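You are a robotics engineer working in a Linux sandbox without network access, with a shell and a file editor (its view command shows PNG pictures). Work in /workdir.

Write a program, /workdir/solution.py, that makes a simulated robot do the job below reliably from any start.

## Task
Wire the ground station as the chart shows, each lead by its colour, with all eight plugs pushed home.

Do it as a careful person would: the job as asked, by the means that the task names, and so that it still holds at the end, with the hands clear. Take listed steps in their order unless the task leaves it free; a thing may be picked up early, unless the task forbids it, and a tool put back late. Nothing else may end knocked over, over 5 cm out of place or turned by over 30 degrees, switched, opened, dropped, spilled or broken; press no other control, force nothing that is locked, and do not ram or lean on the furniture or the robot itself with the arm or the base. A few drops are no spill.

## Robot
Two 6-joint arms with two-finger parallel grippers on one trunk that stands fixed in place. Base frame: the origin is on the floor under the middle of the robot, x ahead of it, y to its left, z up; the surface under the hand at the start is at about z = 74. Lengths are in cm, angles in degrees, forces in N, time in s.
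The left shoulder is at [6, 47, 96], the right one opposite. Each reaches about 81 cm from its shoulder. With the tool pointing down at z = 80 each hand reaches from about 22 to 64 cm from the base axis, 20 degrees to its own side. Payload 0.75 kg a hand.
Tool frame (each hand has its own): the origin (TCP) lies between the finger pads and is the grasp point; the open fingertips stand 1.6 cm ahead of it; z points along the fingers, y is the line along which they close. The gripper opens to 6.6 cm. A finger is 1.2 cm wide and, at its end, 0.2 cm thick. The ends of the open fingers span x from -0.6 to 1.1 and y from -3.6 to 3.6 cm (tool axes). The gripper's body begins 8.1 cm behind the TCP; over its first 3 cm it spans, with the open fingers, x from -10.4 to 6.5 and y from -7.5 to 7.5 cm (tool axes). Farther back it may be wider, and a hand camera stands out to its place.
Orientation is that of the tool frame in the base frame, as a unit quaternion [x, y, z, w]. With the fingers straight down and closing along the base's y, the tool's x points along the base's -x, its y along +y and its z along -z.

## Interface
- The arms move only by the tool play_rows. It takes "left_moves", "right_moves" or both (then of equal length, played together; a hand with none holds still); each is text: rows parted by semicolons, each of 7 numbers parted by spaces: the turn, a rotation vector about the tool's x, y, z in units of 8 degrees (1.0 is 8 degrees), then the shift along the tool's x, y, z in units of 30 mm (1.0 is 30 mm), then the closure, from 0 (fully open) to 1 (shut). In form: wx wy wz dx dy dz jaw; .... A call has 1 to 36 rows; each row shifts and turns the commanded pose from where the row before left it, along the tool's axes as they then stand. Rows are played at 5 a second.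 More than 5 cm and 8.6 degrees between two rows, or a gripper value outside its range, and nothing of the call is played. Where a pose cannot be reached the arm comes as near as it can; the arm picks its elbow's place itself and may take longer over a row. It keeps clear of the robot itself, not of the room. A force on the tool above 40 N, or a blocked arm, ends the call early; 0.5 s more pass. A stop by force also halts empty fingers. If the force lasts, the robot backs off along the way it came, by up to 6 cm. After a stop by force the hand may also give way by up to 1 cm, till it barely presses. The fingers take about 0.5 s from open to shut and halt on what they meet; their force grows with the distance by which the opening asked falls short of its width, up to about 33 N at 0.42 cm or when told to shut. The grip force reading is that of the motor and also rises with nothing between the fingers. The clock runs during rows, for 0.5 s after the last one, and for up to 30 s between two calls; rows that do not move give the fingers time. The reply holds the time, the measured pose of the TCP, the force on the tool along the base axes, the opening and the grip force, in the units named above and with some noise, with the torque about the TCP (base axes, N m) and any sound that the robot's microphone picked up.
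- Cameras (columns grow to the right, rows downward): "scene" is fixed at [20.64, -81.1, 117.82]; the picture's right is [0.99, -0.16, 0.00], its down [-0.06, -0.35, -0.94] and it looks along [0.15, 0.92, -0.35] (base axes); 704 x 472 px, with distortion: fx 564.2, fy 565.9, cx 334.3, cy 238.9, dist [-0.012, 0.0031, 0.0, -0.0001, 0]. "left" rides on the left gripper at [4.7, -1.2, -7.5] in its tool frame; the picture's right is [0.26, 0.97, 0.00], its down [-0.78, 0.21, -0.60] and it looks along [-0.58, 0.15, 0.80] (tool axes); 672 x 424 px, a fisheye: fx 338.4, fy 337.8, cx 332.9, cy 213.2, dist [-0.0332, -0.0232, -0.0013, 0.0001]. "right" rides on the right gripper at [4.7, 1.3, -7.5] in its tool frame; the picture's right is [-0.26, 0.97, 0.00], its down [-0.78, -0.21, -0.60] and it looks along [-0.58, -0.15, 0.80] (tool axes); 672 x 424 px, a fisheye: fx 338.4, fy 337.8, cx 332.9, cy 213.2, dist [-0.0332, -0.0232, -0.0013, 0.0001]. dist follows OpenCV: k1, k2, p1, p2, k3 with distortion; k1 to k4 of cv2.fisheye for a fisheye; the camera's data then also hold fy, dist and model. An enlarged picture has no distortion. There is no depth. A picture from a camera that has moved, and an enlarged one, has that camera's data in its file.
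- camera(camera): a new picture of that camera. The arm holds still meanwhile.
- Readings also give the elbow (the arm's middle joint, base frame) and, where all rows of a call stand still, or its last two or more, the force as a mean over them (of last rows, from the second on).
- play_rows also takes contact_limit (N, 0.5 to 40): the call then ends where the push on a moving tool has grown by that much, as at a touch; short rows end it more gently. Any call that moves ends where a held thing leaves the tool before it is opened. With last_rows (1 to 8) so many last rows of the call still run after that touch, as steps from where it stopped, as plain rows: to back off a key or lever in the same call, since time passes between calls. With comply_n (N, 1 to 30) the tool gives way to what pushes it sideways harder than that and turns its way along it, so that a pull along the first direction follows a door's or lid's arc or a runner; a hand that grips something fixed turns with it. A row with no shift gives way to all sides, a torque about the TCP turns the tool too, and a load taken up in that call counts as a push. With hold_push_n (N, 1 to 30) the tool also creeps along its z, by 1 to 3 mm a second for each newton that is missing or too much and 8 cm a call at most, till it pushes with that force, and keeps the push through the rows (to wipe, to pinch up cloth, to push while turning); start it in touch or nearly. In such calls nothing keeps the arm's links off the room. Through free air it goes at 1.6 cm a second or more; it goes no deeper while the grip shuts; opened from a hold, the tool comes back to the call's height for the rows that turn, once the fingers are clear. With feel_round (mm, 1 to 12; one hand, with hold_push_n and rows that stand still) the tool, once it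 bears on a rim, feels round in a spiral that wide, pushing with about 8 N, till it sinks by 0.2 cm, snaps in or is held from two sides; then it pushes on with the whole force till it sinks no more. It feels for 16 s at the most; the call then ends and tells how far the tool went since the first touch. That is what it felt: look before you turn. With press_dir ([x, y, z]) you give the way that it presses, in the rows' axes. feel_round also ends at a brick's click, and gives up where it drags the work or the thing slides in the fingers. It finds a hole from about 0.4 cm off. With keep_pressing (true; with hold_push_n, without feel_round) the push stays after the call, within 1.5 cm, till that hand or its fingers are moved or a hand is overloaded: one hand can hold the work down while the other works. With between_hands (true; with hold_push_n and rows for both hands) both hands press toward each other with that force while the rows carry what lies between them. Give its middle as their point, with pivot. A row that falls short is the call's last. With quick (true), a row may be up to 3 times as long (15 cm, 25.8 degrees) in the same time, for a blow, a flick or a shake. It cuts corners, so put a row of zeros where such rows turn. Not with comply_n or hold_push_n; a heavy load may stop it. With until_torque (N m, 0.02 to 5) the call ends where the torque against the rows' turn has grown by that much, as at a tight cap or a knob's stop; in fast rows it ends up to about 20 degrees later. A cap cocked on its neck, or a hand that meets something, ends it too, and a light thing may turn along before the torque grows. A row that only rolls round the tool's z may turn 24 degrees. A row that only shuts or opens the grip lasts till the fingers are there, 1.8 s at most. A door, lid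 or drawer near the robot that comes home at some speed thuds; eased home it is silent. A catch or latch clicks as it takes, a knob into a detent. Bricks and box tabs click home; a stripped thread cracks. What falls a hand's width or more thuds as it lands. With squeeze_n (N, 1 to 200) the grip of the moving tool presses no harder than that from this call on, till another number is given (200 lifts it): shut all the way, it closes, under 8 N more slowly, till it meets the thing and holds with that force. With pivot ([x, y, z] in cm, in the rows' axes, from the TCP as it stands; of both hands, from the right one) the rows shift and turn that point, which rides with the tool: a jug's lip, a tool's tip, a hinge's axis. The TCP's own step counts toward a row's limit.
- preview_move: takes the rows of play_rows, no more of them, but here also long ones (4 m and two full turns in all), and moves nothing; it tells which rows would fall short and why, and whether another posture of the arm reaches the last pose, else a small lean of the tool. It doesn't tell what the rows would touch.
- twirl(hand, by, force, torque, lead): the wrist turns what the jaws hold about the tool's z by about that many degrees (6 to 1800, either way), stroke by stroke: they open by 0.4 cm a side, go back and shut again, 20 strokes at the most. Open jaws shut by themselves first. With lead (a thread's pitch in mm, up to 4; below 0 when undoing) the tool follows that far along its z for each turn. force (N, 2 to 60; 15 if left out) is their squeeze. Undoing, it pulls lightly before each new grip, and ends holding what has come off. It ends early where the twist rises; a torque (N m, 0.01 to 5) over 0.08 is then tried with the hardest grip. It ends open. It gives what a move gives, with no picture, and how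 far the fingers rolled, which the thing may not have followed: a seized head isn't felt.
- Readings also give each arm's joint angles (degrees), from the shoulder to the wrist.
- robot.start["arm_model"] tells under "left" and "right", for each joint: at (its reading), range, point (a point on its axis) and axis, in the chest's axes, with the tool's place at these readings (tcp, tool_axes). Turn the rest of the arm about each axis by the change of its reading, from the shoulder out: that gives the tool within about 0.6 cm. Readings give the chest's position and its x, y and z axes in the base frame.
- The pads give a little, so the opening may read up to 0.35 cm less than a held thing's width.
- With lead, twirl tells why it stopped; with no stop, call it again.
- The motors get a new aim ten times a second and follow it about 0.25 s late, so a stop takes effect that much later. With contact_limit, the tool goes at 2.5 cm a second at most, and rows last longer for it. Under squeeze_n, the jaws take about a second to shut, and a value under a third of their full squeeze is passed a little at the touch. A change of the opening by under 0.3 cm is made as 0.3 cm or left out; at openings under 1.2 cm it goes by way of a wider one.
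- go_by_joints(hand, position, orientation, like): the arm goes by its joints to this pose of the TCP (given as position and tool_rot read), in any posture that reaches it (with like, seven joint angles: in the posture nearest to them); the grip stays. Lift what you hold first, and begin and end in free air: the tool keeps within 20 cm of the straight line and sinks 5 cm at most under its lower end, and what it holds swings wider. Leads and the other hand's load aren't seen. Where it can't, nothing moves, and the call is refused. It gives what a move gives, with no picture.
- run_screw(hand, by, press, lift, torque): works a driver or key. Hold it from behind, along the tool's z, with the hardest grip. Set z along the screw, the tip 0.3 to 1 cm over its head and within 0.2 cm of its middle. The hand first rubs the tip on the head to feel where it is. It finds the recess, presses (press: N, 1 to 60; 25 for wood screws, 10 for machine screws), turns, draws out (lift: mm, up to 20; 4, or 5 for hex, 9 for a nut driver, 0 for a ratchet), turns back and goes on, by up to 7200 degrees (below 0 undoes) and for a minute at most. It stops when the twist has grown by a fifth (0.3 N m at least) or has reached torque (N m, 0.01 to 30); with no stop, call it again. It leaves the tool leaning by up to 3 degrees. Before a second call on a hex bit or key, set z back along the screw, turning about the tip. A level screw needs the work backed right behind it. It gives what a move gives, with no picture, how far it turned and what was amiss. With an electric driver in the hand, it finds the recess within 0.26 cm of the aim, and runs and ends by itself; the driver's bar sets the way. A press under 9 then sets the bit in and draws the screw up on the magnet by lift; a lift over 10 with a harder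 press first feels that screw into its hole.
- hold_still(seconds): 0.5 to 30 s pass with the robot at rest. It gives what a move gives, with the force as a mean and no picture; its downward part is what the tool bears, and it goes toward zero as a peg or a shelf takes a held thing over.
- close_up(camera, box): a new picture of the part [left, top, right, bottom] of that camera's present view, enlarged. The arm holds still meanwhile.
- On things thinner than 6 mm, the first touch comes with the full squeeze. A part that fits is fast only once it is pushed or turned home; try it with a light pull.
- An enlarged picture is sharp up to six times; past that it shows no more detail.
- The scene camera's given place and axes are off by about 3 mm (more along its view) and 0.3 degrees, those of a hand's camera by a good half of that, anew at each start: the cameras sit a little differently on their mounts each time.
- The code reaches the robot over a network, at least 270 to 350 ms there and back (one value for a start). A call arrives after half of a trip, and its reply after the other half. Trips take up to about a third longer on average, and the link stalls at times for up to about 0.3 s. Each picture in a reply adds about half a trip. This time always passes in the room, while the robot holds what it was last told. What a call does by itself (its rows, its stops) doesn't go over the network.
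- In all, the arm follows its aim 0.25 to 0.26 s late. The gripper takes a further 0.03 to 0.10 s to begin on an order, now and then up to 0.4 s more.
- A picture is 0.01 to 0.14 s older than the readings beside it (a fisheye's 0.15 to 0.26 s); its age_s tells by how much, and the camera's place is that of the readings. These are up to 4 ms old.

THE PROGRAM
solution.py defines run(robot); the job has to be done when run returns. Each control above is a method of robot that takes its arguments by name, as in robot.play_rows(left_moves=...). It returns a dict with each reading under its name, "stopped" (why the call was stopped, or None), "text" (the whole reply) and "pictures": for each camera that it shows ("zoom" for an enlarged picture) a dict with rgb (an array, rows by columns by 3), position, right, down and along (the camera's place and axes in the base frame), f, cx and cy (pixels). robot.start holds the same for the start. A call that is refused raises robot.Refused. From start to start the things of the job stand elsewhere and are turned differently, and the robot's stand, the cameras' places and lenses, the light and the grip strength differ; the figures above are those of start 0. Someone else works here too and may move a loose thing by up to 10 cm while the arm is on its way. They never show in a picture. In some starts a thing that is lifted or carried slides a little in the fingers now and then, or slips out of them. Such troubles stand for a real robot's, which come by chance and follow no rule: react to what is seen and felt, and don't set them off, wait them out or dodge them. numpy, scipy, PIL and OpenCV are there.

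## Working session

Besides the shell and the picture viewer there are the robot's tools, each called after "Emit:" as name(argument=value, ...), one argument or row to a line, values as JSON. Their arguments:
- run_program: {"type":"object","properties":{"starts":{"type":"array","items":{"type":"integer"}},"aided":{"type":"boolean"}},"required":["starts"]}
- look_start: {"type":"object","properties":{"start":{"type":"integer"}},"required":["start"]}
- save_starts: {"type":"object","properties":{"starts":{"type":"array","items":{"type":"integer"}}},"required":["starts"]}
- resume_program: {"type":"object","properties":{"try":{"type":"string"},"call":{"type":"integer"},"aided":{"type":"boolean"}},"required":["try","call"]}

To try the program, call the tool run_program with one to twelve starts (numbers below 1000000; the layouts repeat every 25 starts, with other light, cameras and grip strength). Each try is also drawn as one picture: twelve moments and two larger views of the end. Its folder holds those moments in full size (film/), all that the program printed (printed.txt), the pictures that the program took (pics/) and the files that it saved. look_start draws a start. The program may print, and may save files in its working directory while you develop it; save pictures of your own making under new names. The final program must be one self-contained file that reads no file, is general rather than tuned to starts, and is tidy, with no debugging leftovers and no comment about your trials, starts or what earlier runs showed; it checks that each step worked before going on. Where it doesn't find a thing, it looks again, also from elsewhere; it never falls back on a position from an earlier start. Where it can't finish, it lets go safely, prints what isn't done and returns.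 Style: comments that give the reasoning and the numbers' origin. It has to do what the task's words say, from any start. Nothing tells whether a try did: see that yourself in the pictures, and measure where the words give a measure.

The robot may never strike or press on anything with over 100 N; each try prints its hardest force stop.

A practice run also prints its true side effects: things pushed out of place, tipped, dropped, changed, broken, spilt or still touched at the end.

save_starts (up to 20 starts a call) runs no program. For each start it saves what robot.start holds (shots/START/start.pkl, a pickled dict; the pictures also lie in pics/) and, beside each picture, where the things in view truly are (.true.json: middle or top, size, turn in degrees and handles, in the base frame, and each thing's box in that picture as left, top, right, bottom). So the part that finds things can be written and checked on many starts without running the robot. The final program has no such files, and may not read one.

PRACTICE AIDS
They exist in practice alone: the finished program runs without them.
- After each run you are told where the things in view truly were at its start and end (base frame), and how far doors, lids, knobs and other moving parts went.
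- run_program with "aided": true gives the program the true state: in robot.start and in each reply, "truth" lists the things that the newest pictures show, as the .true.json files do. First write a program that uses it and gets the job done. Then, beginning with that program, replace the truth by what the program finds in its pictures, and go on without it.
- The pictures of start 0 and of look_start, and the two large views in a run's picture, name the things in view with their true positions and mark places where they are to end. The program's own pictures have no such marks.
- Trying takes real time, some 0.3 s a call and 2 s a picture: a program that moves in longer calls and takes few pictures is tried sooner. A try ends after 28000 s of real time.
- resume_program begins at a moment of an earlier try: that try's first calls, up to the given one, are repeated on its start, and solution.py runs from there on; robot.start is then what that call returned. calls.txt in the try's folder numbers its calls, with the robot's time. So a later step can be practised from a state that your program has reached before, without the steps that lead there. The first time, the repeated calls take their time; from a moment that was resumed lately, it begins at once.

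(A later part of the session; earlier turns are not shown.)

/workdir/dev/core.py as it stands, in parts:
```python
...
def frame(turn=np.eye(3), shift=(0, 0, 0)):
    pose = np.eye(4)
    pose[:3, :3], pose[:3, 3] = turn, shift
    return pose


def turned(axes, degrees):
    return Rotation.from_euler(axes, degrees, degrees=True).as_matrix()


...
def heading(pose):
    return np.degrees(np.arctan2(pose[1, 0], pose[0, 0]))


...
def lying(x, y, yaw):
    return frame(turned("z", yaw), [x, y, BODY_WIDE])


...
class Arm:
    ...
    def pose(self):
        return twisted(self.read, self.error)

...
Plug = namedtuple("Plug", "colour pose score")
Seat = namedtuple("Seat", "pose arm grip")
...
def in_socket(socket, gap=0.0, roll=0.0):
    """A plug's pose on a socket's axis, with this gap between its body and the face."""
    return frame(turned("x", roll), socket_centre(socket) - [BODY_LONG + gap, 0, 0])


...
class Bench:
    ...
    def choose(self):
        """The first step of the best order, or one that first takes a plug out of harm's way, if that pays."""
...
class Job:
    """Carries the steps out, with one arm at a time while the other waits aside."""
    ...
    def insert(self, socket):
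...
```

```bash
cd /workdir; cat dev/L.sh; dev/L.sh 027_start200 318 432 190 'plug \[|orient'
```

```text
#!/bin/bash
awk -F'[][]' -v a=$2 -v b=$3 '$2>=a && $2<=b' /workdir/runs/$1/log.txt | grep -vE "${5:-orient}"| sed -E 's/np.float64//; s/  +/ /g'| cut -c1-${4:-150}
[321] mouth ok [(19, 19)] [ 0.01 0.02 0.03 0.01 -0.04 0. ]
[321] gap RECORDER AV OUT -0.02 0.98
[321] order 12.3 black 30 ('MONITOR DC IN', (55.4)) [0.] [0]
[321] relay 5.5
[321] ===== black [-4.9 29.5] left 25 [-17. 4.5]
[324] loose black(-5,30,0:1.18)
[326] lean 0 0 0.009891787608714253
[327] down [-5.5 2.7 3.3] [-0. -0.08 0.15]
[328] width 1.3
[336] loose black(-15,7,-72:0.84)
[336] order 31.3 black 7 ('MONITOR DC IN', (14.8)) [1.] [0]
[336] relay 32.5
[336] ===== black [-15.3 6.7] left 25 [-19. 4.5]
[338] loose black(-15,7,-75:1.09)
[340] lean 0 0 0.0
[341] down [-5.8 6.5 3.5] [0.19 0.13 0.17]
[342] width 1.3
[350] loose black(-18,7,-81:0.87)
[350] order 30.5 black 7 ('MONITOR DC IN', (14.7)) [0.9] [0]
[350] relay 36.7
[350] ===== black [-17.8 6.9] left 35 MONITOR DC IN
[352] loose black(-18,7,-78:1.05)
[354] lean 15 0 1.0
[355] down [-3.7 7.3 4.3] [ 0.16 -0. 0.23]
[356] width 1.3
[360] mouth BAD [(17, 31), (25, 40)] [ 0.01 0.03 -0.01 0.02 -0.03 0.04]
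[362] mouth BAD [(17, 27), (15, 34)] [ 0.01 0.04 -0.02 0.03 -0.04 0.04]
[362] FAILED the socket is not where it should be
[370] loose black(-18,7,-84:0.89)
[370] order 29.8 black 7 ('MONITOR DC IN', (19.1)) [0.9] [0]
[370] relay 35.7
[370] ===== black [-17.6 6.9] left 25 [-19. 3.]
[372] loose black(-18,7,-78:1.13)
[374] lean 15 0 0.0
[375] down [-4.7 9.5 3.4] [0.2 0.21 0.2 ]
[376] width 1.3
[384] loose black(-16,6,-75:0.90)
[384] order 30.3 black 6 ('MONITOR DC IN', (19.6)) [0.9] [0]
[384] relay 40.6
[384] ===== black [-16.3 6.1] left 35 MONITOR DC IN
[386] loose black(-16,6,-69:1.09)
[388] lean 15 0 1.0
[389] down [-4.3 6.4 2.6] [0.23 0.12 0.27]
[390] width 1.3
[394] mouth ok [(16, 31), (28, 40)] [ 0.03 0.03 -0.01 0.01 0.01 0.01]
[396] mouth BAD [(13, 26), (15, 24)] [-0.01 -0.01 0.03 -0.01 -0.03 0.02]
[396] creep [-0.96 -0.11 -0.06] [-9.4 13.1 3.7]
[397] creep [-0.79 -0.02 -0.07] [-7.6 8.9 3.3]
[398] creep [-0.59 -0.08 -0.02] [-10.6 13.5 4.2]
[399] creep [-0.52 0.01 -0.03] [-9.9 13.1 2.5]
[400] creep [-0.31 0.05 0. ] [-10.2 13.5 3.8]
[401] creep [-0.07 0.01 -0.02] [-10.9 14. 3.6]
[402] push 2 [ 0.13 -0.04 0.01] [-10.1 11.8 3.1] [-0.1 0. 0.2] [0. 0. 0.]
[403] push 4 [ 0.15 -0.04 0.01] [-7.8 6.3 2.2] [-0. -0.1 -0. ] [0. 0. 0.]
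[404] push 6 [ 0.26 -0.03 0.03] [-10.9 5.8 3.2] [-0.1 -0.3 -0.2] [0. 0. 0.]
[405] push 8 [ 0.35 -0.02 0.03] [-11. 4.9 2.5] [ 0.3 -0. -0.2] [0. 0. 0.]
[406] push 10 [ 0.4 -0.02 0.02] [-21.2 16.3 4.4] [ 0.2 0.2 -0.1] [-0.1 1.2 0.4]
[407] push 12 [0.44 0. 0.02] [-20.3 12.9 3.6] [ 0.2 0.1 -0. ] [1.2 0.6 0.4]
[408] push 14 [ 0.55 -0.01 0.02] [-19. 3.5 2.6] [ 0. -0.1 0.2] [1.2 0.6 0.4]
[409] push 16 [0.7 0. 0.05] [-25.6 12.1 0.7] [-0. -0.1 -0.3] [1.2 0.6 0.4]
[410] TEXT stopped in row 4 (left hand): the arm was blocked; the commanded pose is now the measured one
[411] RETRY
[412] pull 2 [ 0.63 -0.04 0.09] [ 0.8 3.9 -1.6] [-0.1 -0.3 -0. ] [-6.1 9. -2.6]
[413] pull 4 [-0.95 -0.11 -0.92] [-3.7 6.6 2.7] [1.2 1.7 0.8] [-6.1 9. -2.6]
[416] mouth BAD [(7, 11)] [-0.01 -0.01 0.01 -0.02 -0. -0.01]
[416] creep [-0.79 -0.31 0.55] [-9.2 13.5 2.7]
[417] creep [-0.64 -0.23 0.48] [-6.3 8.3 3.6]
[418] creep [-0.5 -0.17 0.39] [-7. 7.9 2.9]
[419] creep [-0.31 -0.09 0.33] [-2.9 3.4 2.1]
[420] creep [-0.14 0.06 0.1 ] [-7.6 9.2 3.9]
[421] creep [-0.09 -0.01 -0.12] [-10.2 13.2 3.1]
[422] push 2 [0.11 0. 0.01] [-12.7 13.4 3.1] [-0.1 0.1 0.1] [0. 0. 0.]
[423] push 4 [ 0.2 0.03 -0. ] [-9.8 6.9 2.6] [ 0.2 0. -0.2] [0. 0. 0.]
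[424] push 6 [ 0.27 0.02 -0.01] [-9.9 4.3 2.7] [ 0.2 0. -0.3] [0. 0. 0.]
[425] push 8 [ 0.4 0.04 -0.01] [-17.3 13.6 3.6] [ 0.1 -0.2 -0. ] [0. 0. 0.]
[426] push 10 [ 0.59 0.02 -0.04] [-8.9 -4.8 2.6] [ 0. -0. -0.1] [0. 0. 0.]
[427] push 12 [ 0.63 0.01 -0.05] [-25.7 18.5 6.9] [0.3 0.2 0.2] [-1.7 2.6 1.9]
[428] push 14 [ 0.79 0.05 -0.01] [-22. 11. 3.1] [0.2 0. 0.2] [-1.7 2.6 1.9]
[429] push 16 [ 0.84 0.05 -0.03] [-20.3 5.7 1.9] [ 0.3 0.1 -0.2] [ 1.3 -1.1 1.3]
[430] TEXT stopped in row 5 (left hand): the arm was blocked; the commanded pose is now the measured one
[431] RETRY
[432] pull 2 [0.75 0. 0.01] [ 4. -3. -0.7] [ 0. -0.1 0. ] [-4.1 5.1 -1.9]
```

```bash
cd /workdir; cat dev/pick.py; python dev/pick.py 027_start200 336,352,394,396,416,1100 560 3
```

```text
import sys,glob,os,cv2,numpy as np
d=glob.glob('/workdir/runs/'+sys.argv[1])[0];ns=[int(a) for a in sys.argv[2].split(',')];w=int(sys.argv[3]) if sys.argv[3:] else 500;cols=int(sys.argv[4]) if sys.argv[4:] else 3
have=sorted(int(os.path.basename(f)[:-4]) for f in glob.glob(d+'/ov/*.jpg'))
ims=[]
for n in ns:
    n=max([h for h in have if h<=n]);i=cv2.imread(f'{d}/ov/{n:03d}.jpg');h=int(w*0.66);s=min(w/i.shape[1],h/i.shape[0]);i=cv2.resize(i,None,fx=s,fy=s,interpolation=cv2.INTER_AREA)
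    o=np.zeros((h,w,3),np.uint8);o[:i.shape[0],:i.shape[1]]=i[:h,:w];cv2.putText(o,str(n),(4,18),0,0.6,(255,255,255),2);ims.append(o)
while len(ims)%cols:ims.append(0*ims[0])
if os.path.exists('/workdir/pics/a.png'):os.remove('/workdir/pics/a.png')
cv2.imwrite('/workdir/pics/a.png',np.vstack([np.hstack(ims[k:k+cols]) for k in range(0,len(ims),cols)]))
```

View /workdir/runs/027_start200/film.png

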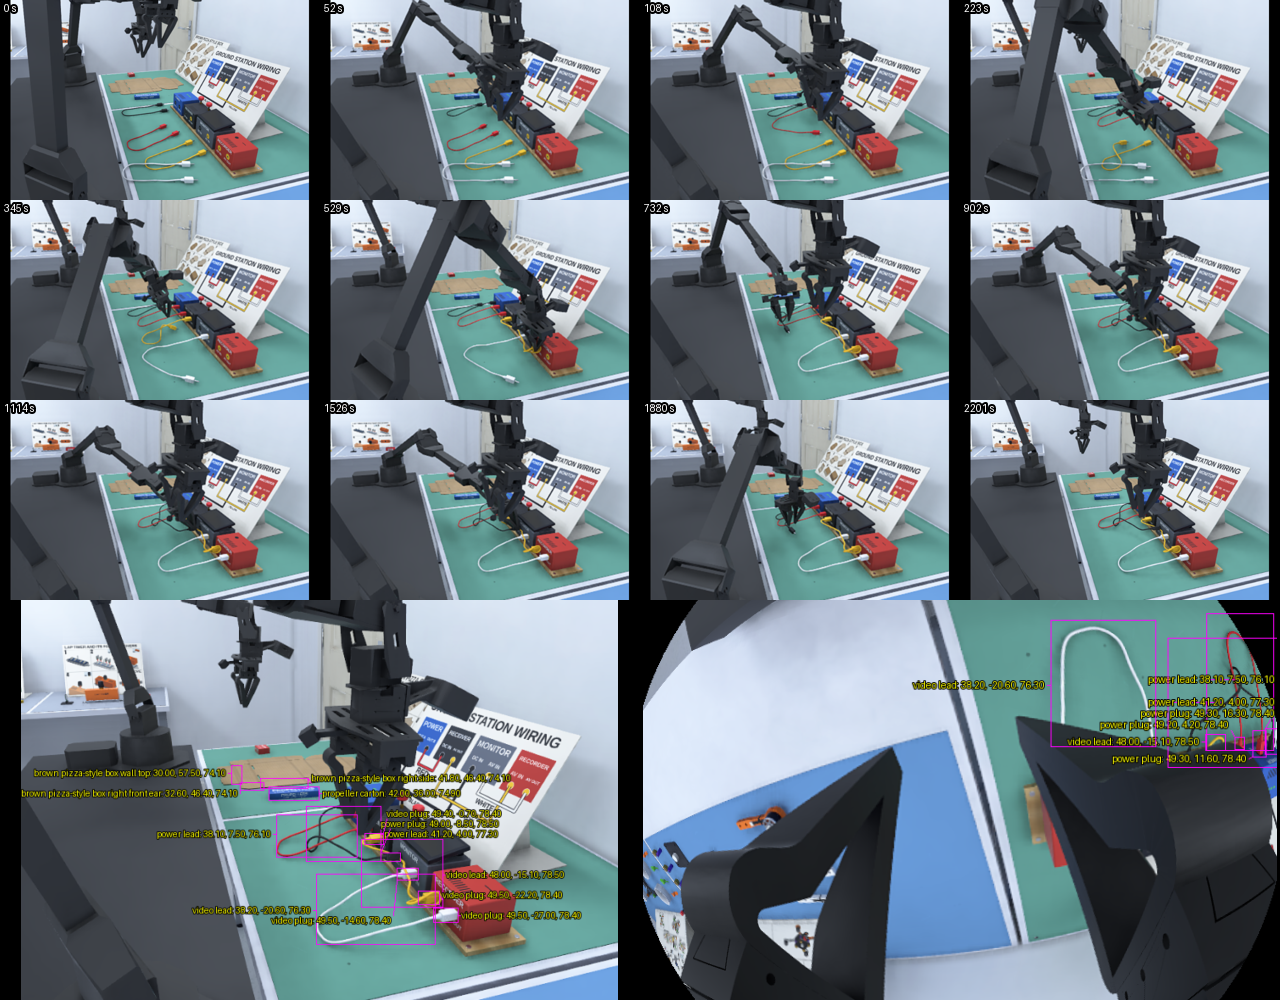

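View /workdir/pics/a.png

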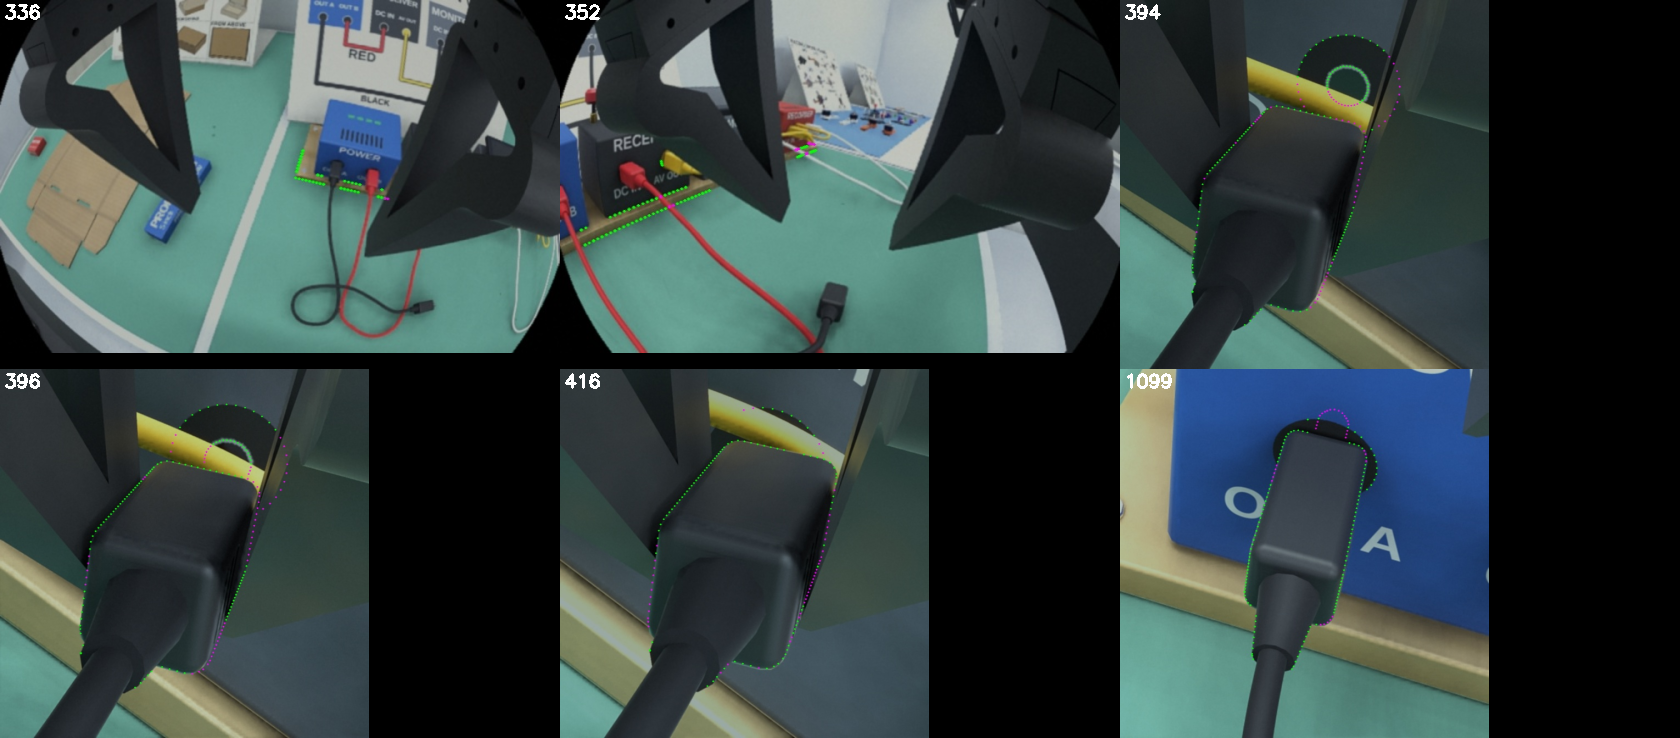

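```bash
cd /workdir; cat > dev/t_same.py <<'E'
import sys,os,pickle,json;sys.path.insert(0,'/workdir/dev')
import dbg,numpy as np
def load(v):
    os.environ['VER']=v;m=dbg.load();m.SHOW=lambda *a:None;return m
A,B=load('_v9'),load('')
class R:pass
rng=np.random.default_rng(0)
for n in (0,21,24,16,7):
    r=R();r.start=pickle.load(open(f'/workdir/shots/{n}/start.pkl','rb'))
    T=[t for t in json.load(open(f'/workdir/shots/{n}/pics/000_scene.true.json'))['things'] if 'plug' in t['name']]
    jobs=[m.Job(r) for m in(A,B)]
    for m,job in zip((A,B),jobs):
        job.bench.clutter[:]=0.03
        for t,c in zip(T,['red']*2+['black']*2+['yellow']*2+['white']*2):
            P=job.arms[0].base@m.frame(m.turned('z',t['yaw']+90),t['centre']);job.bench.loose.append(m.Plug(c,m.lying(*P[:2,3],m.heading(P)),1))
        out=[]
        for k in range(11):
            b=job.bench;s=b.choose()
            if s is None:break
            out.append(f'{s.plug.colour[0]}{s.plug.pose[1,3]:.0f}{s.arm.side[0]}{s.grip.tilt}>{s.socket or s.spot[:2,3]}:{s.cost:.1f}')
            b.loose=[p for p in b.loose if p is not s.plug]
            if s.socket:b.seated[s.socket]=m.Seat(m.in_socket(s.socket),s.arm,s.grip)
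            else:b.loose.append(s.plug._replace(pose=s.spot));b.relays[s.plug.colour]+=1
        print(n,' '.join(out).replace('RECEIVER','RX').replace('RECORDER','RC').replace('MONITOR','M').replace('POWER OUT','P'))
E
python dev/t_same.py
```

```text
0 r9l25>P B:0.0 r2r25>RX DC IN:3.4 y-5r25>RX AV OUT:0.9 y-12r25>[-7.  -4.5]:20.6 w-16r25>M AV IN:0.0 w-23r15>RC AV OUT:0.5 y-4r25>RC AV IN:0.0 b23l25>P A:0.0 b31l25>[-17.    4.5]:8.1 b4r15>M DC IN:0.5
0 r9l25>P B:0.0 r2r25>RX DC IN:3.4 y-5r25>RX AV OUT:0.9 y-12r25>[-7.  -4.5]:20.6 w-16r25>M AV IN:0.0 w-23r15>RC AV OUT:0.5 y-4r25>RC AV IN:0.0 b23l25>P A:0.0 b31l25>[-17.    4.5]:8.1 b4r15>M DC IN:0.5
21 r7l25>RX DC IN:0.0 y-7r25>[-13.   -4.5]:23.6 w-14r15>M AV IN:0.5 w-21r15>RC AV OUT:0.5 y-0r35>RX AV OUT:1.5 y-4r25>RC AV IN:0.0 b18l35>M DC IN:7.3 r13l25>P B:0.0 b25l25>P A:0.0
21 r7l25>RX DC IN:0.0 y-7r25>[-13.   -4.5]:23.6 w-14r15>M AV IN:0.5 w-21r15>RC AV OUT:0.5 y-0r35>RX AV OUT:1.5 y-4r25>RC AV IN:0.0 b18l35>M DC IN:7.3 r13l25>P B:0.0 b25l25>P A:0.0
24 b15l25>[-15.   10.5]:20.6 r3l25>P B:0.0 y-12r35>RX AV OUT:1.2 w-17r25>M AV IN:0.0 y-5r25>RC AV IN:0.0 w-23r25>RC AV OUT:0.0 b10r25>M DC IN:0.4 r9l25>RX DC IN:0.0 b22l25>P A:0.0
24 b15l25>[-15.   10.5]:20.6 r3l25>P B:0.0 y-12r35>RX AV OUT:1.2 w-17r25>M AV IN:0.0 y-5r25>RC AV IN:0.0 w-23r25>RC AV OUT:0.0 b10r25>M DC IN:0.4 r9l25>RX DC IN:0.0 b22l25>P A:0.0
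16 b16l35>[-17.    4.5]:23.1 r9l25>P B:0.0 r2l25>RX DC IN:0.0 y-11r25>RX AV OUT:2.1 w-17r15>M AV IN:0.5 w-24r15>RC AV OUT:0.5 y-4r25>RC AV IN:0.0 b22l25>P A:0.0 b4r25>M DC IN:0.0
16 b16l35>[-17.    4.5]:23.1 r9l25>P B:0.0 r2l25>RX DC IN:0.0 y-11r25>RX AV OUT:2.1 w-17r15>M AV IN:0.5 w-24r15>RC AV OUT:0.5 y-4r25>RC AV IN:0.0 b22l25>P A:0.0 b4r25>M DC IN:0.0
7 b15l25>[-21.  21.]:28.3 r10r25>P B:4.5 r5r25>RX DC IN:0.7 y-10r25>RX AV OUT:0.0 y-4r25>[-7.  -1.5]:7.6 w-15r15>M AV IN:0.9 w-21r15>RC AV OUT:0.5 y-2r25>RC AV IN:0.0 b21r25>M DC IN:0.2 b21l25>P A:1.1
7 b15l25>[-21.  21.]:28.3 r10r25>P B:4.5 r5r25>RX DC IN:0.7 y-10r25>RX AV OUT:0.0 y-4r25>[-7.  -1.5]:7.6 w-15r15>M AV IN:0.9 w-21r15>RC AV OUT:0.5 y-2r25>RC AV IN:0.0 b21r25>M DC IN:0.2 b21l25>P A:1.1
```

```bash
cd /workdir; dev/L.sh 027_start224 0 180 170 'plug \[|orient|creep|push|pull|lean|down|mouth' | head -70
```

```text
[0] station [49.86 -4.78 74.04] 0.3 (np.int64(280), (1.0)) (np.int64(188), np.float64(0.9494949494949495))
[3] loose white(-14,-23,-39:0.99) white(-10,-17,-39:1.00) yellow(-6,-6,-24:0.61)
[5] loose white(-14,-23,-39:1.19) white(-10,-17,-39:0.97) black(-13,14,9:0.61) black(-13,21,18:0.82)
[7] loose white(-14,-23,-36:1.20) white(-10,-17,-36:1.20) black(-13,14,9:0.61) black(-13,21,18:0.69)
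[10] loose white(-14,-23,-36:0.69) white(-10,-17,-36:0.69) black(-12,14,9:0.84) black(-13,21,15:1.14)
[13] loose white(-15,-23,-36:1.19) white(-10,-18,-30:0.98) black(-12,14,12:0.99) black(-13,21,15:0.69)
[16] loose white(-15,-23,-36:0.69) white(-10,-18,-30:0.69) yellow(-6,-4,135:0.50) red(-11,3,-36:0.94) black(-12,14,9:0.99) black(-13,21,15:0.99)
[16] ===== red [-11.5 3.3] left 25 [-7. 4.5]
[18] loose white(-15,-23,-36:0.69) white(-10,-18,-30:0.69) yellow(-6,-4,135:0.50) red(-12,3,-33:1.20) red(-8,9,-30:0.97) black(-12,14,15:0.96) black(-13,21,15:0.69)
[22] width 1.28
[23] HOIST [-8. 18. 41.]
[32] loose black(2,-37,123:0.50) white(-14,-23,-39:1.16) white(-10,-17,-39:1.19) yellow(-8,-12,-27:0.90) yellow(-6,-4,135:0.50) red(-7,4,0:0.97) red(-9,14,9:0.97) black(-
[34] loose black(2,-37,123:0.50) white(-14,-23,-39:0.69) white(-10,-17,-39:1.12) yellow(-8,-12,-27:1.10) yellow(-5,-6,-27:0.88) red(-7,4,-3:1.14) red(-9,15,9:1.18) black(
[36] loose black(2,-37,123:0.50) white(-15,-23,-39:1.19) white(-10,-17,-39:1.18) yellow(-8,-12,-27:0.69) yellow(-5,-6,-27:0.69) red(-7,4,0:1.17) red(-9,14,6:1.16) black(-
[39] loose white(-15,-23,-36:1.19) white(-10,-17,-33:1.11) yellow(-8,-12,-27:0.69) yellow(-5,-6,-27:0.69) red(-7,4,0:0.69) black(-12,14,15:0.53) red(-8,15,0:0.74) black(-
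[41] loose white(-14,-23,-39:1.20) white(-10,-17,-39:1.20) yellow(-8,-12,-24:0.87) yellow(-5,-6,-24:0.83) black(-12,14,15:0.53) red(-9,14,6:1.14) black(-13,21,18:0.69)
[43] loose white(-15,-23,-42:1.04) white(-10,-17,-39:0.69) yellow(-8,-12,-24:0.69) yellow(-6,-6,-27:0.79) red(-7,4,0:0.49) black(-12,14,15:0.53) red(-9,14,9:0.86) black(-
[43] order 5.8 yellow -12 ('RECEIVER AV OUT', (1.3)) [0. 0. 0. 0. 0. 0.] [0. 0. 0. 0. 0. 0.]
[43] ===== yellow [ -8.5 -12. ] right 35 RECEIVER AV OUT
[45] loose white(-14,-23,-39:1.18) white(-10,-17,-39:1.15) yellow(-9,-12,-24:1.04) yellow(-6,-6,-24:1.05) red(-7,4,0:0.49) black(-12,14,15:0.53) red(-9,14,9:0.69) black(-
[49] width 1.28
[67] TEXT heard: snap
[73] gap RECEIVER AV OUT -0.02 0.86
[75] loose white(-14,-23,-39:1.19) white(-10,-17,-39:1.19) black(-12,14,15:0.53) red(-9,14,6:1.09) black(-13,21,18:0.69)
[77] loose white(-14,-23,-39:1.18) white(-11,-17,-39:0.84) yellow(-6,-5,-45:0.50) red(-7,4,0:0.63) black(-12,14,15:0.53) red(-9,14,6:0.69) black(-13,21,18:1.07)
[79] loose white(-14,-23,-39:1.19) white(-10,-17,-36:1.20) red(-7,4,0:0.63) red(-9,15,6:1.06) black(-13,21,18:1.06)
[81] loose white(-14,-23,-36:1.20) white(-10,-17,-36:1.20) red(-9,15,3:1.04) black(-13,21,18:0.69)
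[84] loose black(-9,-23,-87:0.55) white(-14,-23,-36:0.69) white(-11,-17,-39:0.85) red(-9,14,9:1.14) black(-13,21,15:1.13)
[87] loose black(-23,-31,-180:0.58) white(-14,-23,-36:1.20) white(-10,-17,-36:1.20) red(-8,15,0:1.01) black(-13,21,15:0.69)
[87] ===== red [-8.5 14.7] left 25 [-9. 10.5]
[90] loose black(-23,-31,-180:0.58) white(-14,-23,-36:0.69) white(-10,-17,-36:0.69) yellow(-6,-4,-48:0.64) red(-7,5,-3:0.94) red(-9,14,9:1.17) black(-13,21,15:1.18)
[94] width 1.28
[95] HOIST [-16. 24. 41.]
[104] loose white(-14,-23,-39:1.14) white(-10,-17,-39:1.19) yellow(-6,-4,-48:0.64) red(-9,10,0:0.95) black(-12,14,12:0.82) red(-22,18,111:0.98) black(-13,21,12:1.07)
[106] loose white(-14,-23,-39:0.69) white(-10,-17,-39:1.08) yellow(-6,-5,-51:0.87) red(-9,10,0:1.18) black(-12,14,12:1.15) red(-22,18,111:0.69) black(-13,21,12:1.10)
[106] order 20.8 white -17 ('MONITOR AV IN', (0.0)) [0. 0. 0. 0. 0. 0. 0.] [0. 0. 0. 0. 0. 0. 0.]
[106] ===== white [-10.2 -17.2] right 25 MONITOR AV IN
[109] loose white(-14,-23,-39:1.11) white(-10,-17,-36:1.20) yellow(-6,-5,-51:0.69) red(-9,10,0:0.69) black(-12,14,12:0.69) red(-22,18,111:0.69) black(-13,21,12:0.69)
[113] width 1.28
[117] FAILED the plug sits badly in the fingers
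[125] loose white(-14,-23,-42:1.00) white(-10,-17,-42:0.99) black(-12,14,12:0.69) red(-22,18,111:0.69) black(-13,21,12:0.69)
[127] loose white(-14,-23,-39:1.20) white(-10,-17,-39:1.20) red(-9,10,3:0.67) black(-12,14,15:1.12) red(-22,18,111:0.69) black(-13,21,15:1.08)
[129] loose white(-14,-23,-39:1.19) white(-10,-17,-45:0.98) yellow(-6,-5,-51:0.58) black(-12,14,12:0.85) red(-22,18,111:0.69) black(-13,21,15:1.09)
[131] loose white(-14,-23,-39:1.20) white(-10,-17,-42:1.20) black(-12,14,12:0.69) red(-22,18,111:0.69) black(-13,21,15:0.69)
[134] loose white(-14,-23,-39:0.69) white(-10,-17,-42:0.69) black(-12,14,12:0.69) red(-22,19,111:1.16) black(-13,21,9:1.10)
[137] loose white(-14,-23,-36:1.19) white(-10,-17,-30:0.92) black(-12,14,18:1.03) red(-22,19,111:0.69) black(-13,21,9:0.69)
[137] ===== red [-22.2 18.6] left 0 [-7. 18.]
[140] loose white(-14,-23,-36:0.69) white(-10,-17,-30:0.69) black(-12,14,18:0.69) red(-22,19,111:1.18) black(-14,22,12:1.13)
[144] width 1.28
[145] HOIST [-8. 28. 41.]
[152] TEXT stopped in row 22 (left hand): the force on the tool passed its limit at 40 N (the readings are from after the stop); the commanded pose is now the measured on
[152] FAILED stopped in row 22 (left hand): the force on the tool passed its limit at 40 N (the readings are from after the stop); the commanded pose is now the measured 
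[155] TEXT stopped in row 36 (left hand): the arm was blocked; the commanded pose is now the measured one
[158] TEXT stopped in row 32 (left hand): the arm was blocked; the commanded pose is now the measured one
[159] TEXT heard: thud
[161] UNWIND
[164] loose white(-14,-23,-42:1.02) white(-10,-17,-42:1.19) yellow(-6,-5,-54:0.54) black(-12,14,12:0.94) red(-20,19,57:0.99) black(-14,21,15:1.07)
[166] loose white(-14,-23,-39:1.19) white(-10,-17,-42:1.19) yellow(-6,-5,-54:0.54) black(-12,14,12:1.06) red(-20,19,57:1.18) black(-14,21,12:1.07) red(-3,21,36:0.74)
[169] loose white(-14,-23,-39:1.19) white(-10,-17,-42:1.18) black(-12,14,12:0.69) red(-20,19,57:0.69) black(-14,21,12:0.69)
[171] loose white(-14,-23,-39:0.69) white(-10,-17,-39:1.20) yellow(-6,-5,-51:0.61) black(-12,14,12:0.69) red(-20,18,57:1.14) black(-14,21,15:1.02)
[173] loose white(-15,-23,-36:1.20) white(-10,-17,-36:0.97) yellow(-6,-5,-51:0.61) black(-12,14,-15:0.77) red(-20,18,57:0.69) black(-14,21,15:0.69)
[176] loose white(-15,-23,-36:0.69) white(-11,-16,-45:0.81) yellow(-6,-5,-51:0.61) black(-12,14,9:1.02) red(-20,19,57:1.19) red(-3,21,36:0.81) black(-14,21,12:1.13)
[176] order 26.6 white -16 ('MONITOR AV IN', (2.5)) [0. 0. 0. 0. 0. 0.] [0. 0. 0. 0. 0. 0.]
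[176] ===== white [-11.3 -16.3] right 15 MONITOR AV IN
[179] loose white(-15,-22,-42:0.83) white(-10,-17,-42:1.20) yellow(-6,-5,-51:0.61) black(-12,14,9:0.69) red(-20,19,57:0.69) red(-3,21,36:0.69) black(-14,21,12:0.69)
```

```bash
cd /workdir; dev/L.sh 027_start224 0 45 190 'plug \[|creep|push|pull|lean|down|mouth|loose' | head -40; python dev/pick.py 027_start224 3,5,7,10,13,16 620 3
```

```text
[0] station [49.86 -4.78 74.04] 0.3 (np.int64(280), (1.0)) (np.int64(188), np.float64(0.9494949494949495))
[3] orient 0.75 [132. 0.99 70. 0.99] [ 0.93 -0.15 0.17 0.92 2.21 1.07] 2.7 sd [0.17 0.15 0.11 0.33 0.44 0.17]
[5] orient 0.75 [123. 0.97 54. 1. ] [ 0. -0.05 0.03 0.11 0.03 -0.01] 0.3 sd [0.14 0.14 0.12 0.24 0.33 0.16]
[7] orient 0.75 [200. 1. 91. 0.92] [ 0.01 -0.04 0.2 0.13 -0.09 -0.17] 2.0 sd [0.11 0.09 0.08 0.16 0.26 0.09]
[10] orient 0.75 [79. 0.99 44. 1. ] [ 0.81 -0.88 0.11 -0.75 -0.64 -2.18] 1.8 sd [0.49 0.51 0.31 0.69 0.84 0.72]
[13] orient 0.75 [80. 1. 36. 1.] [ 0. -0.05 -0.03 -0.01 0.01 -0.02] 0.2 sd [0.12 0.1 0.13 0.17 0.26 0.13]
[16] orient 0.75 [40. 1. 21. 1.] [-0.17 0.03 -0.02 -0.03 0.09 -0.07] 0.4 sd [0.38 0.43 0.21 0.61 0.7 0.62]
[16] ===== red [-11.5 3.3] left 25 [-7. 4.5]
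[18] orient 0.75 [156. 1. 60. 0.97] [-0.29 -0.04 -0.14 0.11 0.63 -0.09] 1.8 sd [0.04 0.06 0.11 0.08 0.42 0.15]
[22] width 1.28
[23] HOIST [-8. 18. 41.]
[32] orient 0.75 [80. 1. 53. 1.] [ 0.14 -0.11 0.02 -0.02 0.05 0.2 ] 0.5 sd [0.15 0.1 0.11 0.19 0.33 0.16]
[34] orient 0.75 [179. 1. 91. 0.92] [ 0.06 -0.07 0.01 -0.04 0.17 0.06] 2.1 sd [0.1 0.08 0.07 0.13 0.26 0.08]
[36] orient 0.75 [160. 1. 54. 1.] [ 0. 0.01 -0.01 0.06 -0.02 -0. ] 0.3 sd [0.09 0.06 0.09 0.11 0.24 0.08]
[39] orient 0.75 [80. 1. 37. 1.] [-0.01 0.01 0.01 -0.02 0.01 -0.01] 0.0 sd [0.12 0.1 0.12 0.17 0.25 0.14]
[41] orient 0.75 [121. 0.98 66. 0.99] [-0.01 0.04 -0.03 0.01 0.04 0.07] 0.5 sd [0.09 0.07 0.07 0.16 0.21 0.1 ]
[43] orient 0.75 [159. 0.99 64. 1. ] [ 0.03 0.01 0.06 0.12 -0.09 0. ] 1.3 sd [0.09 0.08 0.1 0.13 0.21 0.11]
[43] order 5.8 yellow -12 ('RECEIVER AV OUT', (1.3)) [0. 0. 0. 0. 0. 0.] [0. 0. 0. 0. 0. 0.]
[43] ===== yellow [ -8.5 -12. ] right 35 RECEIVER AV OUT
[45] orient 0.75 [102. 1. 51. 0.96] [-0.06 -0.02 -0.03 0.06 0.07 -0.16] 1.3 sd [0.03 0.06 0.05 0.08 0.22 0.17]
```

View /workdir/pics/a.png

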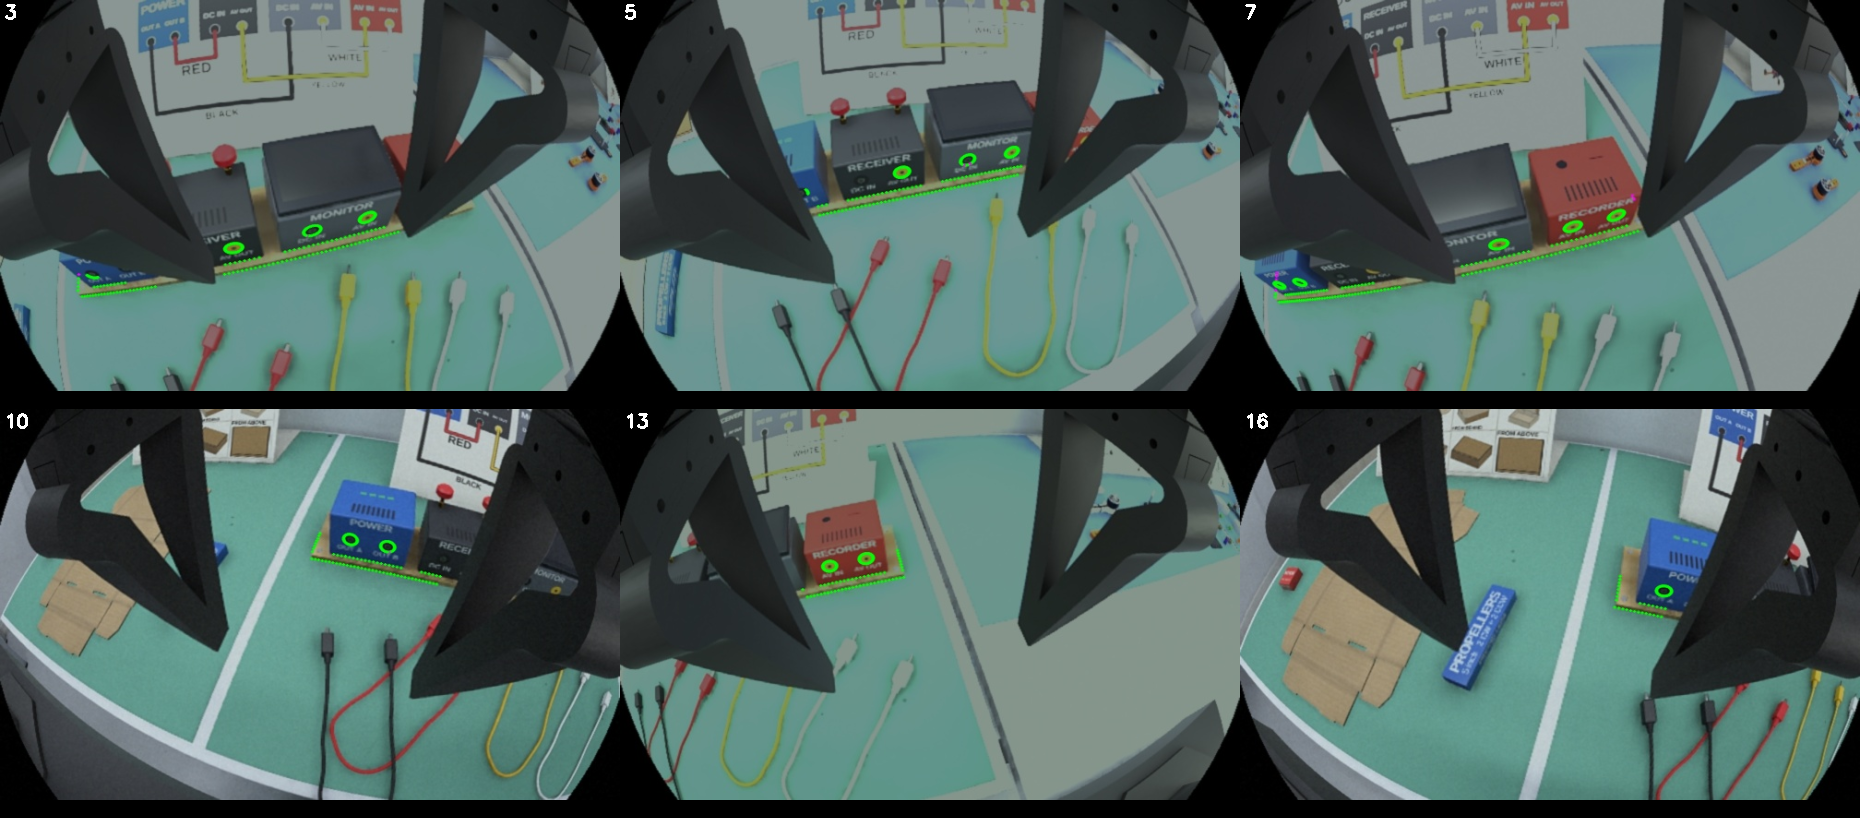

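```bash
cd /workdir; python - <<'E'
import pickle,cv2,numpy as np,glob,os
ims=[]
for n in (3,5,45,47,67,823,822):
    f=f'runs/027_start224/raw/{n:03d}.pkl'
    if os.path.exists(f):
        r=pickle.load(open(f,'rb'));i=cv2.imdecode(r['pic']['rgb'],1)[::-1,::-1,::-1];print(n,i.shape,r['side'],{k:v for k,v in r['pic'].items() if k not in('rgb','position','right','down','along')})
        o=np.zeros((424,672,3),np.uint8);s=min(672/i.shape[1],424/i.shape[0]);i=cv2.resize(i,None,fx=s,fy=s);o[:i.shape[0],:i.shape[1]]=i;ims.append(o)
while len(ims)%3:ims.append(0*ims[0])
os.remove('pics/a.png');cv2.imwrite('pics/a.png',np.vstack([np.hstack(ims[k:k+3]) for k in range(0,len(ims),3)]))
# table colour per run & camera
rows=[]
for d in sorted(glob.glob('runs/0*_start*')):
    fs=sorted(glob.glob(d+'/raw/*.pkl'))[:60];got={}
    for f in fs:
        r=pickle.load(open(f,'rb'))
        if r['pic'].get('model')!='fisheye' or 'side' not in r or r['side'] in got:continue
        i=r['pic']['rgb'];i=cv2.imdecode(i,1) if i.ndim<3 else i
        s=i[::4,::4].reshape(-1,3).astype(float);t=s[(s[:,1]>1.3*s[:,0])&(s[:,1]>s[:,2])&(s[:,1]>70)]
        got[r['side']]=(np.median(t,0) if len(t) else None,len(t)/len(s),(s[:,1]>252).mean())
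        if len(got)==2:break
    for k,v in got.items():rows.append((v[0][1] if v[0] is not None else 0,d,k,v))
rows.sort(key=lambda r:r[0])
print(len(rows))
for r in rows[:8]+rows[-16:]:print(r[1][5:],r[2],r[3][0],round(r[3][1],2),round(r[3][2],2))
print(np.percentile([r[0] for r in rows],[5,25,50,75,95]))
E
```

```text
3 (424, 672, 3) right {'f': 338.4, 'cx': 332.9, 'cy': 213.2, 'fy': 337.8, 'dist': array([-0.0332, -0.0232, -0.0013,  0.0001]), 'model': 'fisheye', 'age_s': 0.171}
5 (424, 672, 3) right {'f': 338.4, 'cx': 332.9, 'cy': 213.2, 'fy': 337.8, 'dist': array([-0.0332, -0.0232, -0.0013,  0.0001]), 'model': 'fisheye', 'age_s': 0.19}
45 (424, 672, 3) right {'f': 338.4, 'cx': 332.9, 'cy': 213.2, 'fy': 337.8, 'dist': array([-0.0332, -0.0232, -0.0013,  0.0001]), 'model': 'fisheye', 'age_s': 0.18}
47 (672, 672, 3) right {'f': 1775.8, 'cx': 376.7, 'cy': 900.3, 'age_s': 0.179}
823 (424, 672, 3) right {'f': 338.4, 'cx': 332.9, 'cy': 213.2, 'fy': 337.8, 'dist': array([-0.0332, -0.0232, -0.0013,  0.0001]), 'model': 'fisheye', 'age_s': 0.189}
178
018_start29 right [ 70. 111. 102.] 0.28 0.0
020_start44 right [ 73. 115. 108.] 0.29 0.0
022_start57 right [ 74. 118. 106.] 0.28 0.0
022_start71 right [ 74. 118. 117.] 0.08 0.0
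020_start41 right [ 76. 119. 104.] 0.28 0.0
024_start123 right [ 76. 120. 109.] 0.29 0.0
018_start37 right [ 81. 124. 112.] 0.26 0.0
022_start50 right [ 82.  124.  120.5] 0.01 0.0
020_start26 left [126. 192. 187.] 0.31 0.06
022_start49 left [113. 192. 191.] 0.16 0.01
022_start70 left [127. 192. 178.] 0.38 0.04
009_start0 left [128. 194. 180.] 0.33 0.08
010_start0 left [128. 194. 180.] 0.33 0.08
012_start0 left [128. 194. 180.] 0.33 0.08
018_start40 left [133. 200. 180.] 0.38 0.02
016_start3 left [137. 204. 198.] 0.36 0.06
017_start3 left [137. 204. 197.] 0.36 0.06
018_start3 left [137. 205. 198.] 0.36 0.06
018_start30 left [134. 206. 195.] 0.36 0.06
019_start30 left [134. 206. 195.] 0.36 0.06
027_start200 left [135. 208. 197.] 0.34 0.08
015_start6 left [143. 216. 200.] 0.37 0.06
020_start47 left [168. 253. 235.] 0.26 0.34
027_start224 right [176. 254. 241.] 0.19 0.43
[124.85 143.   162.5  172.75 200.6 ]
```

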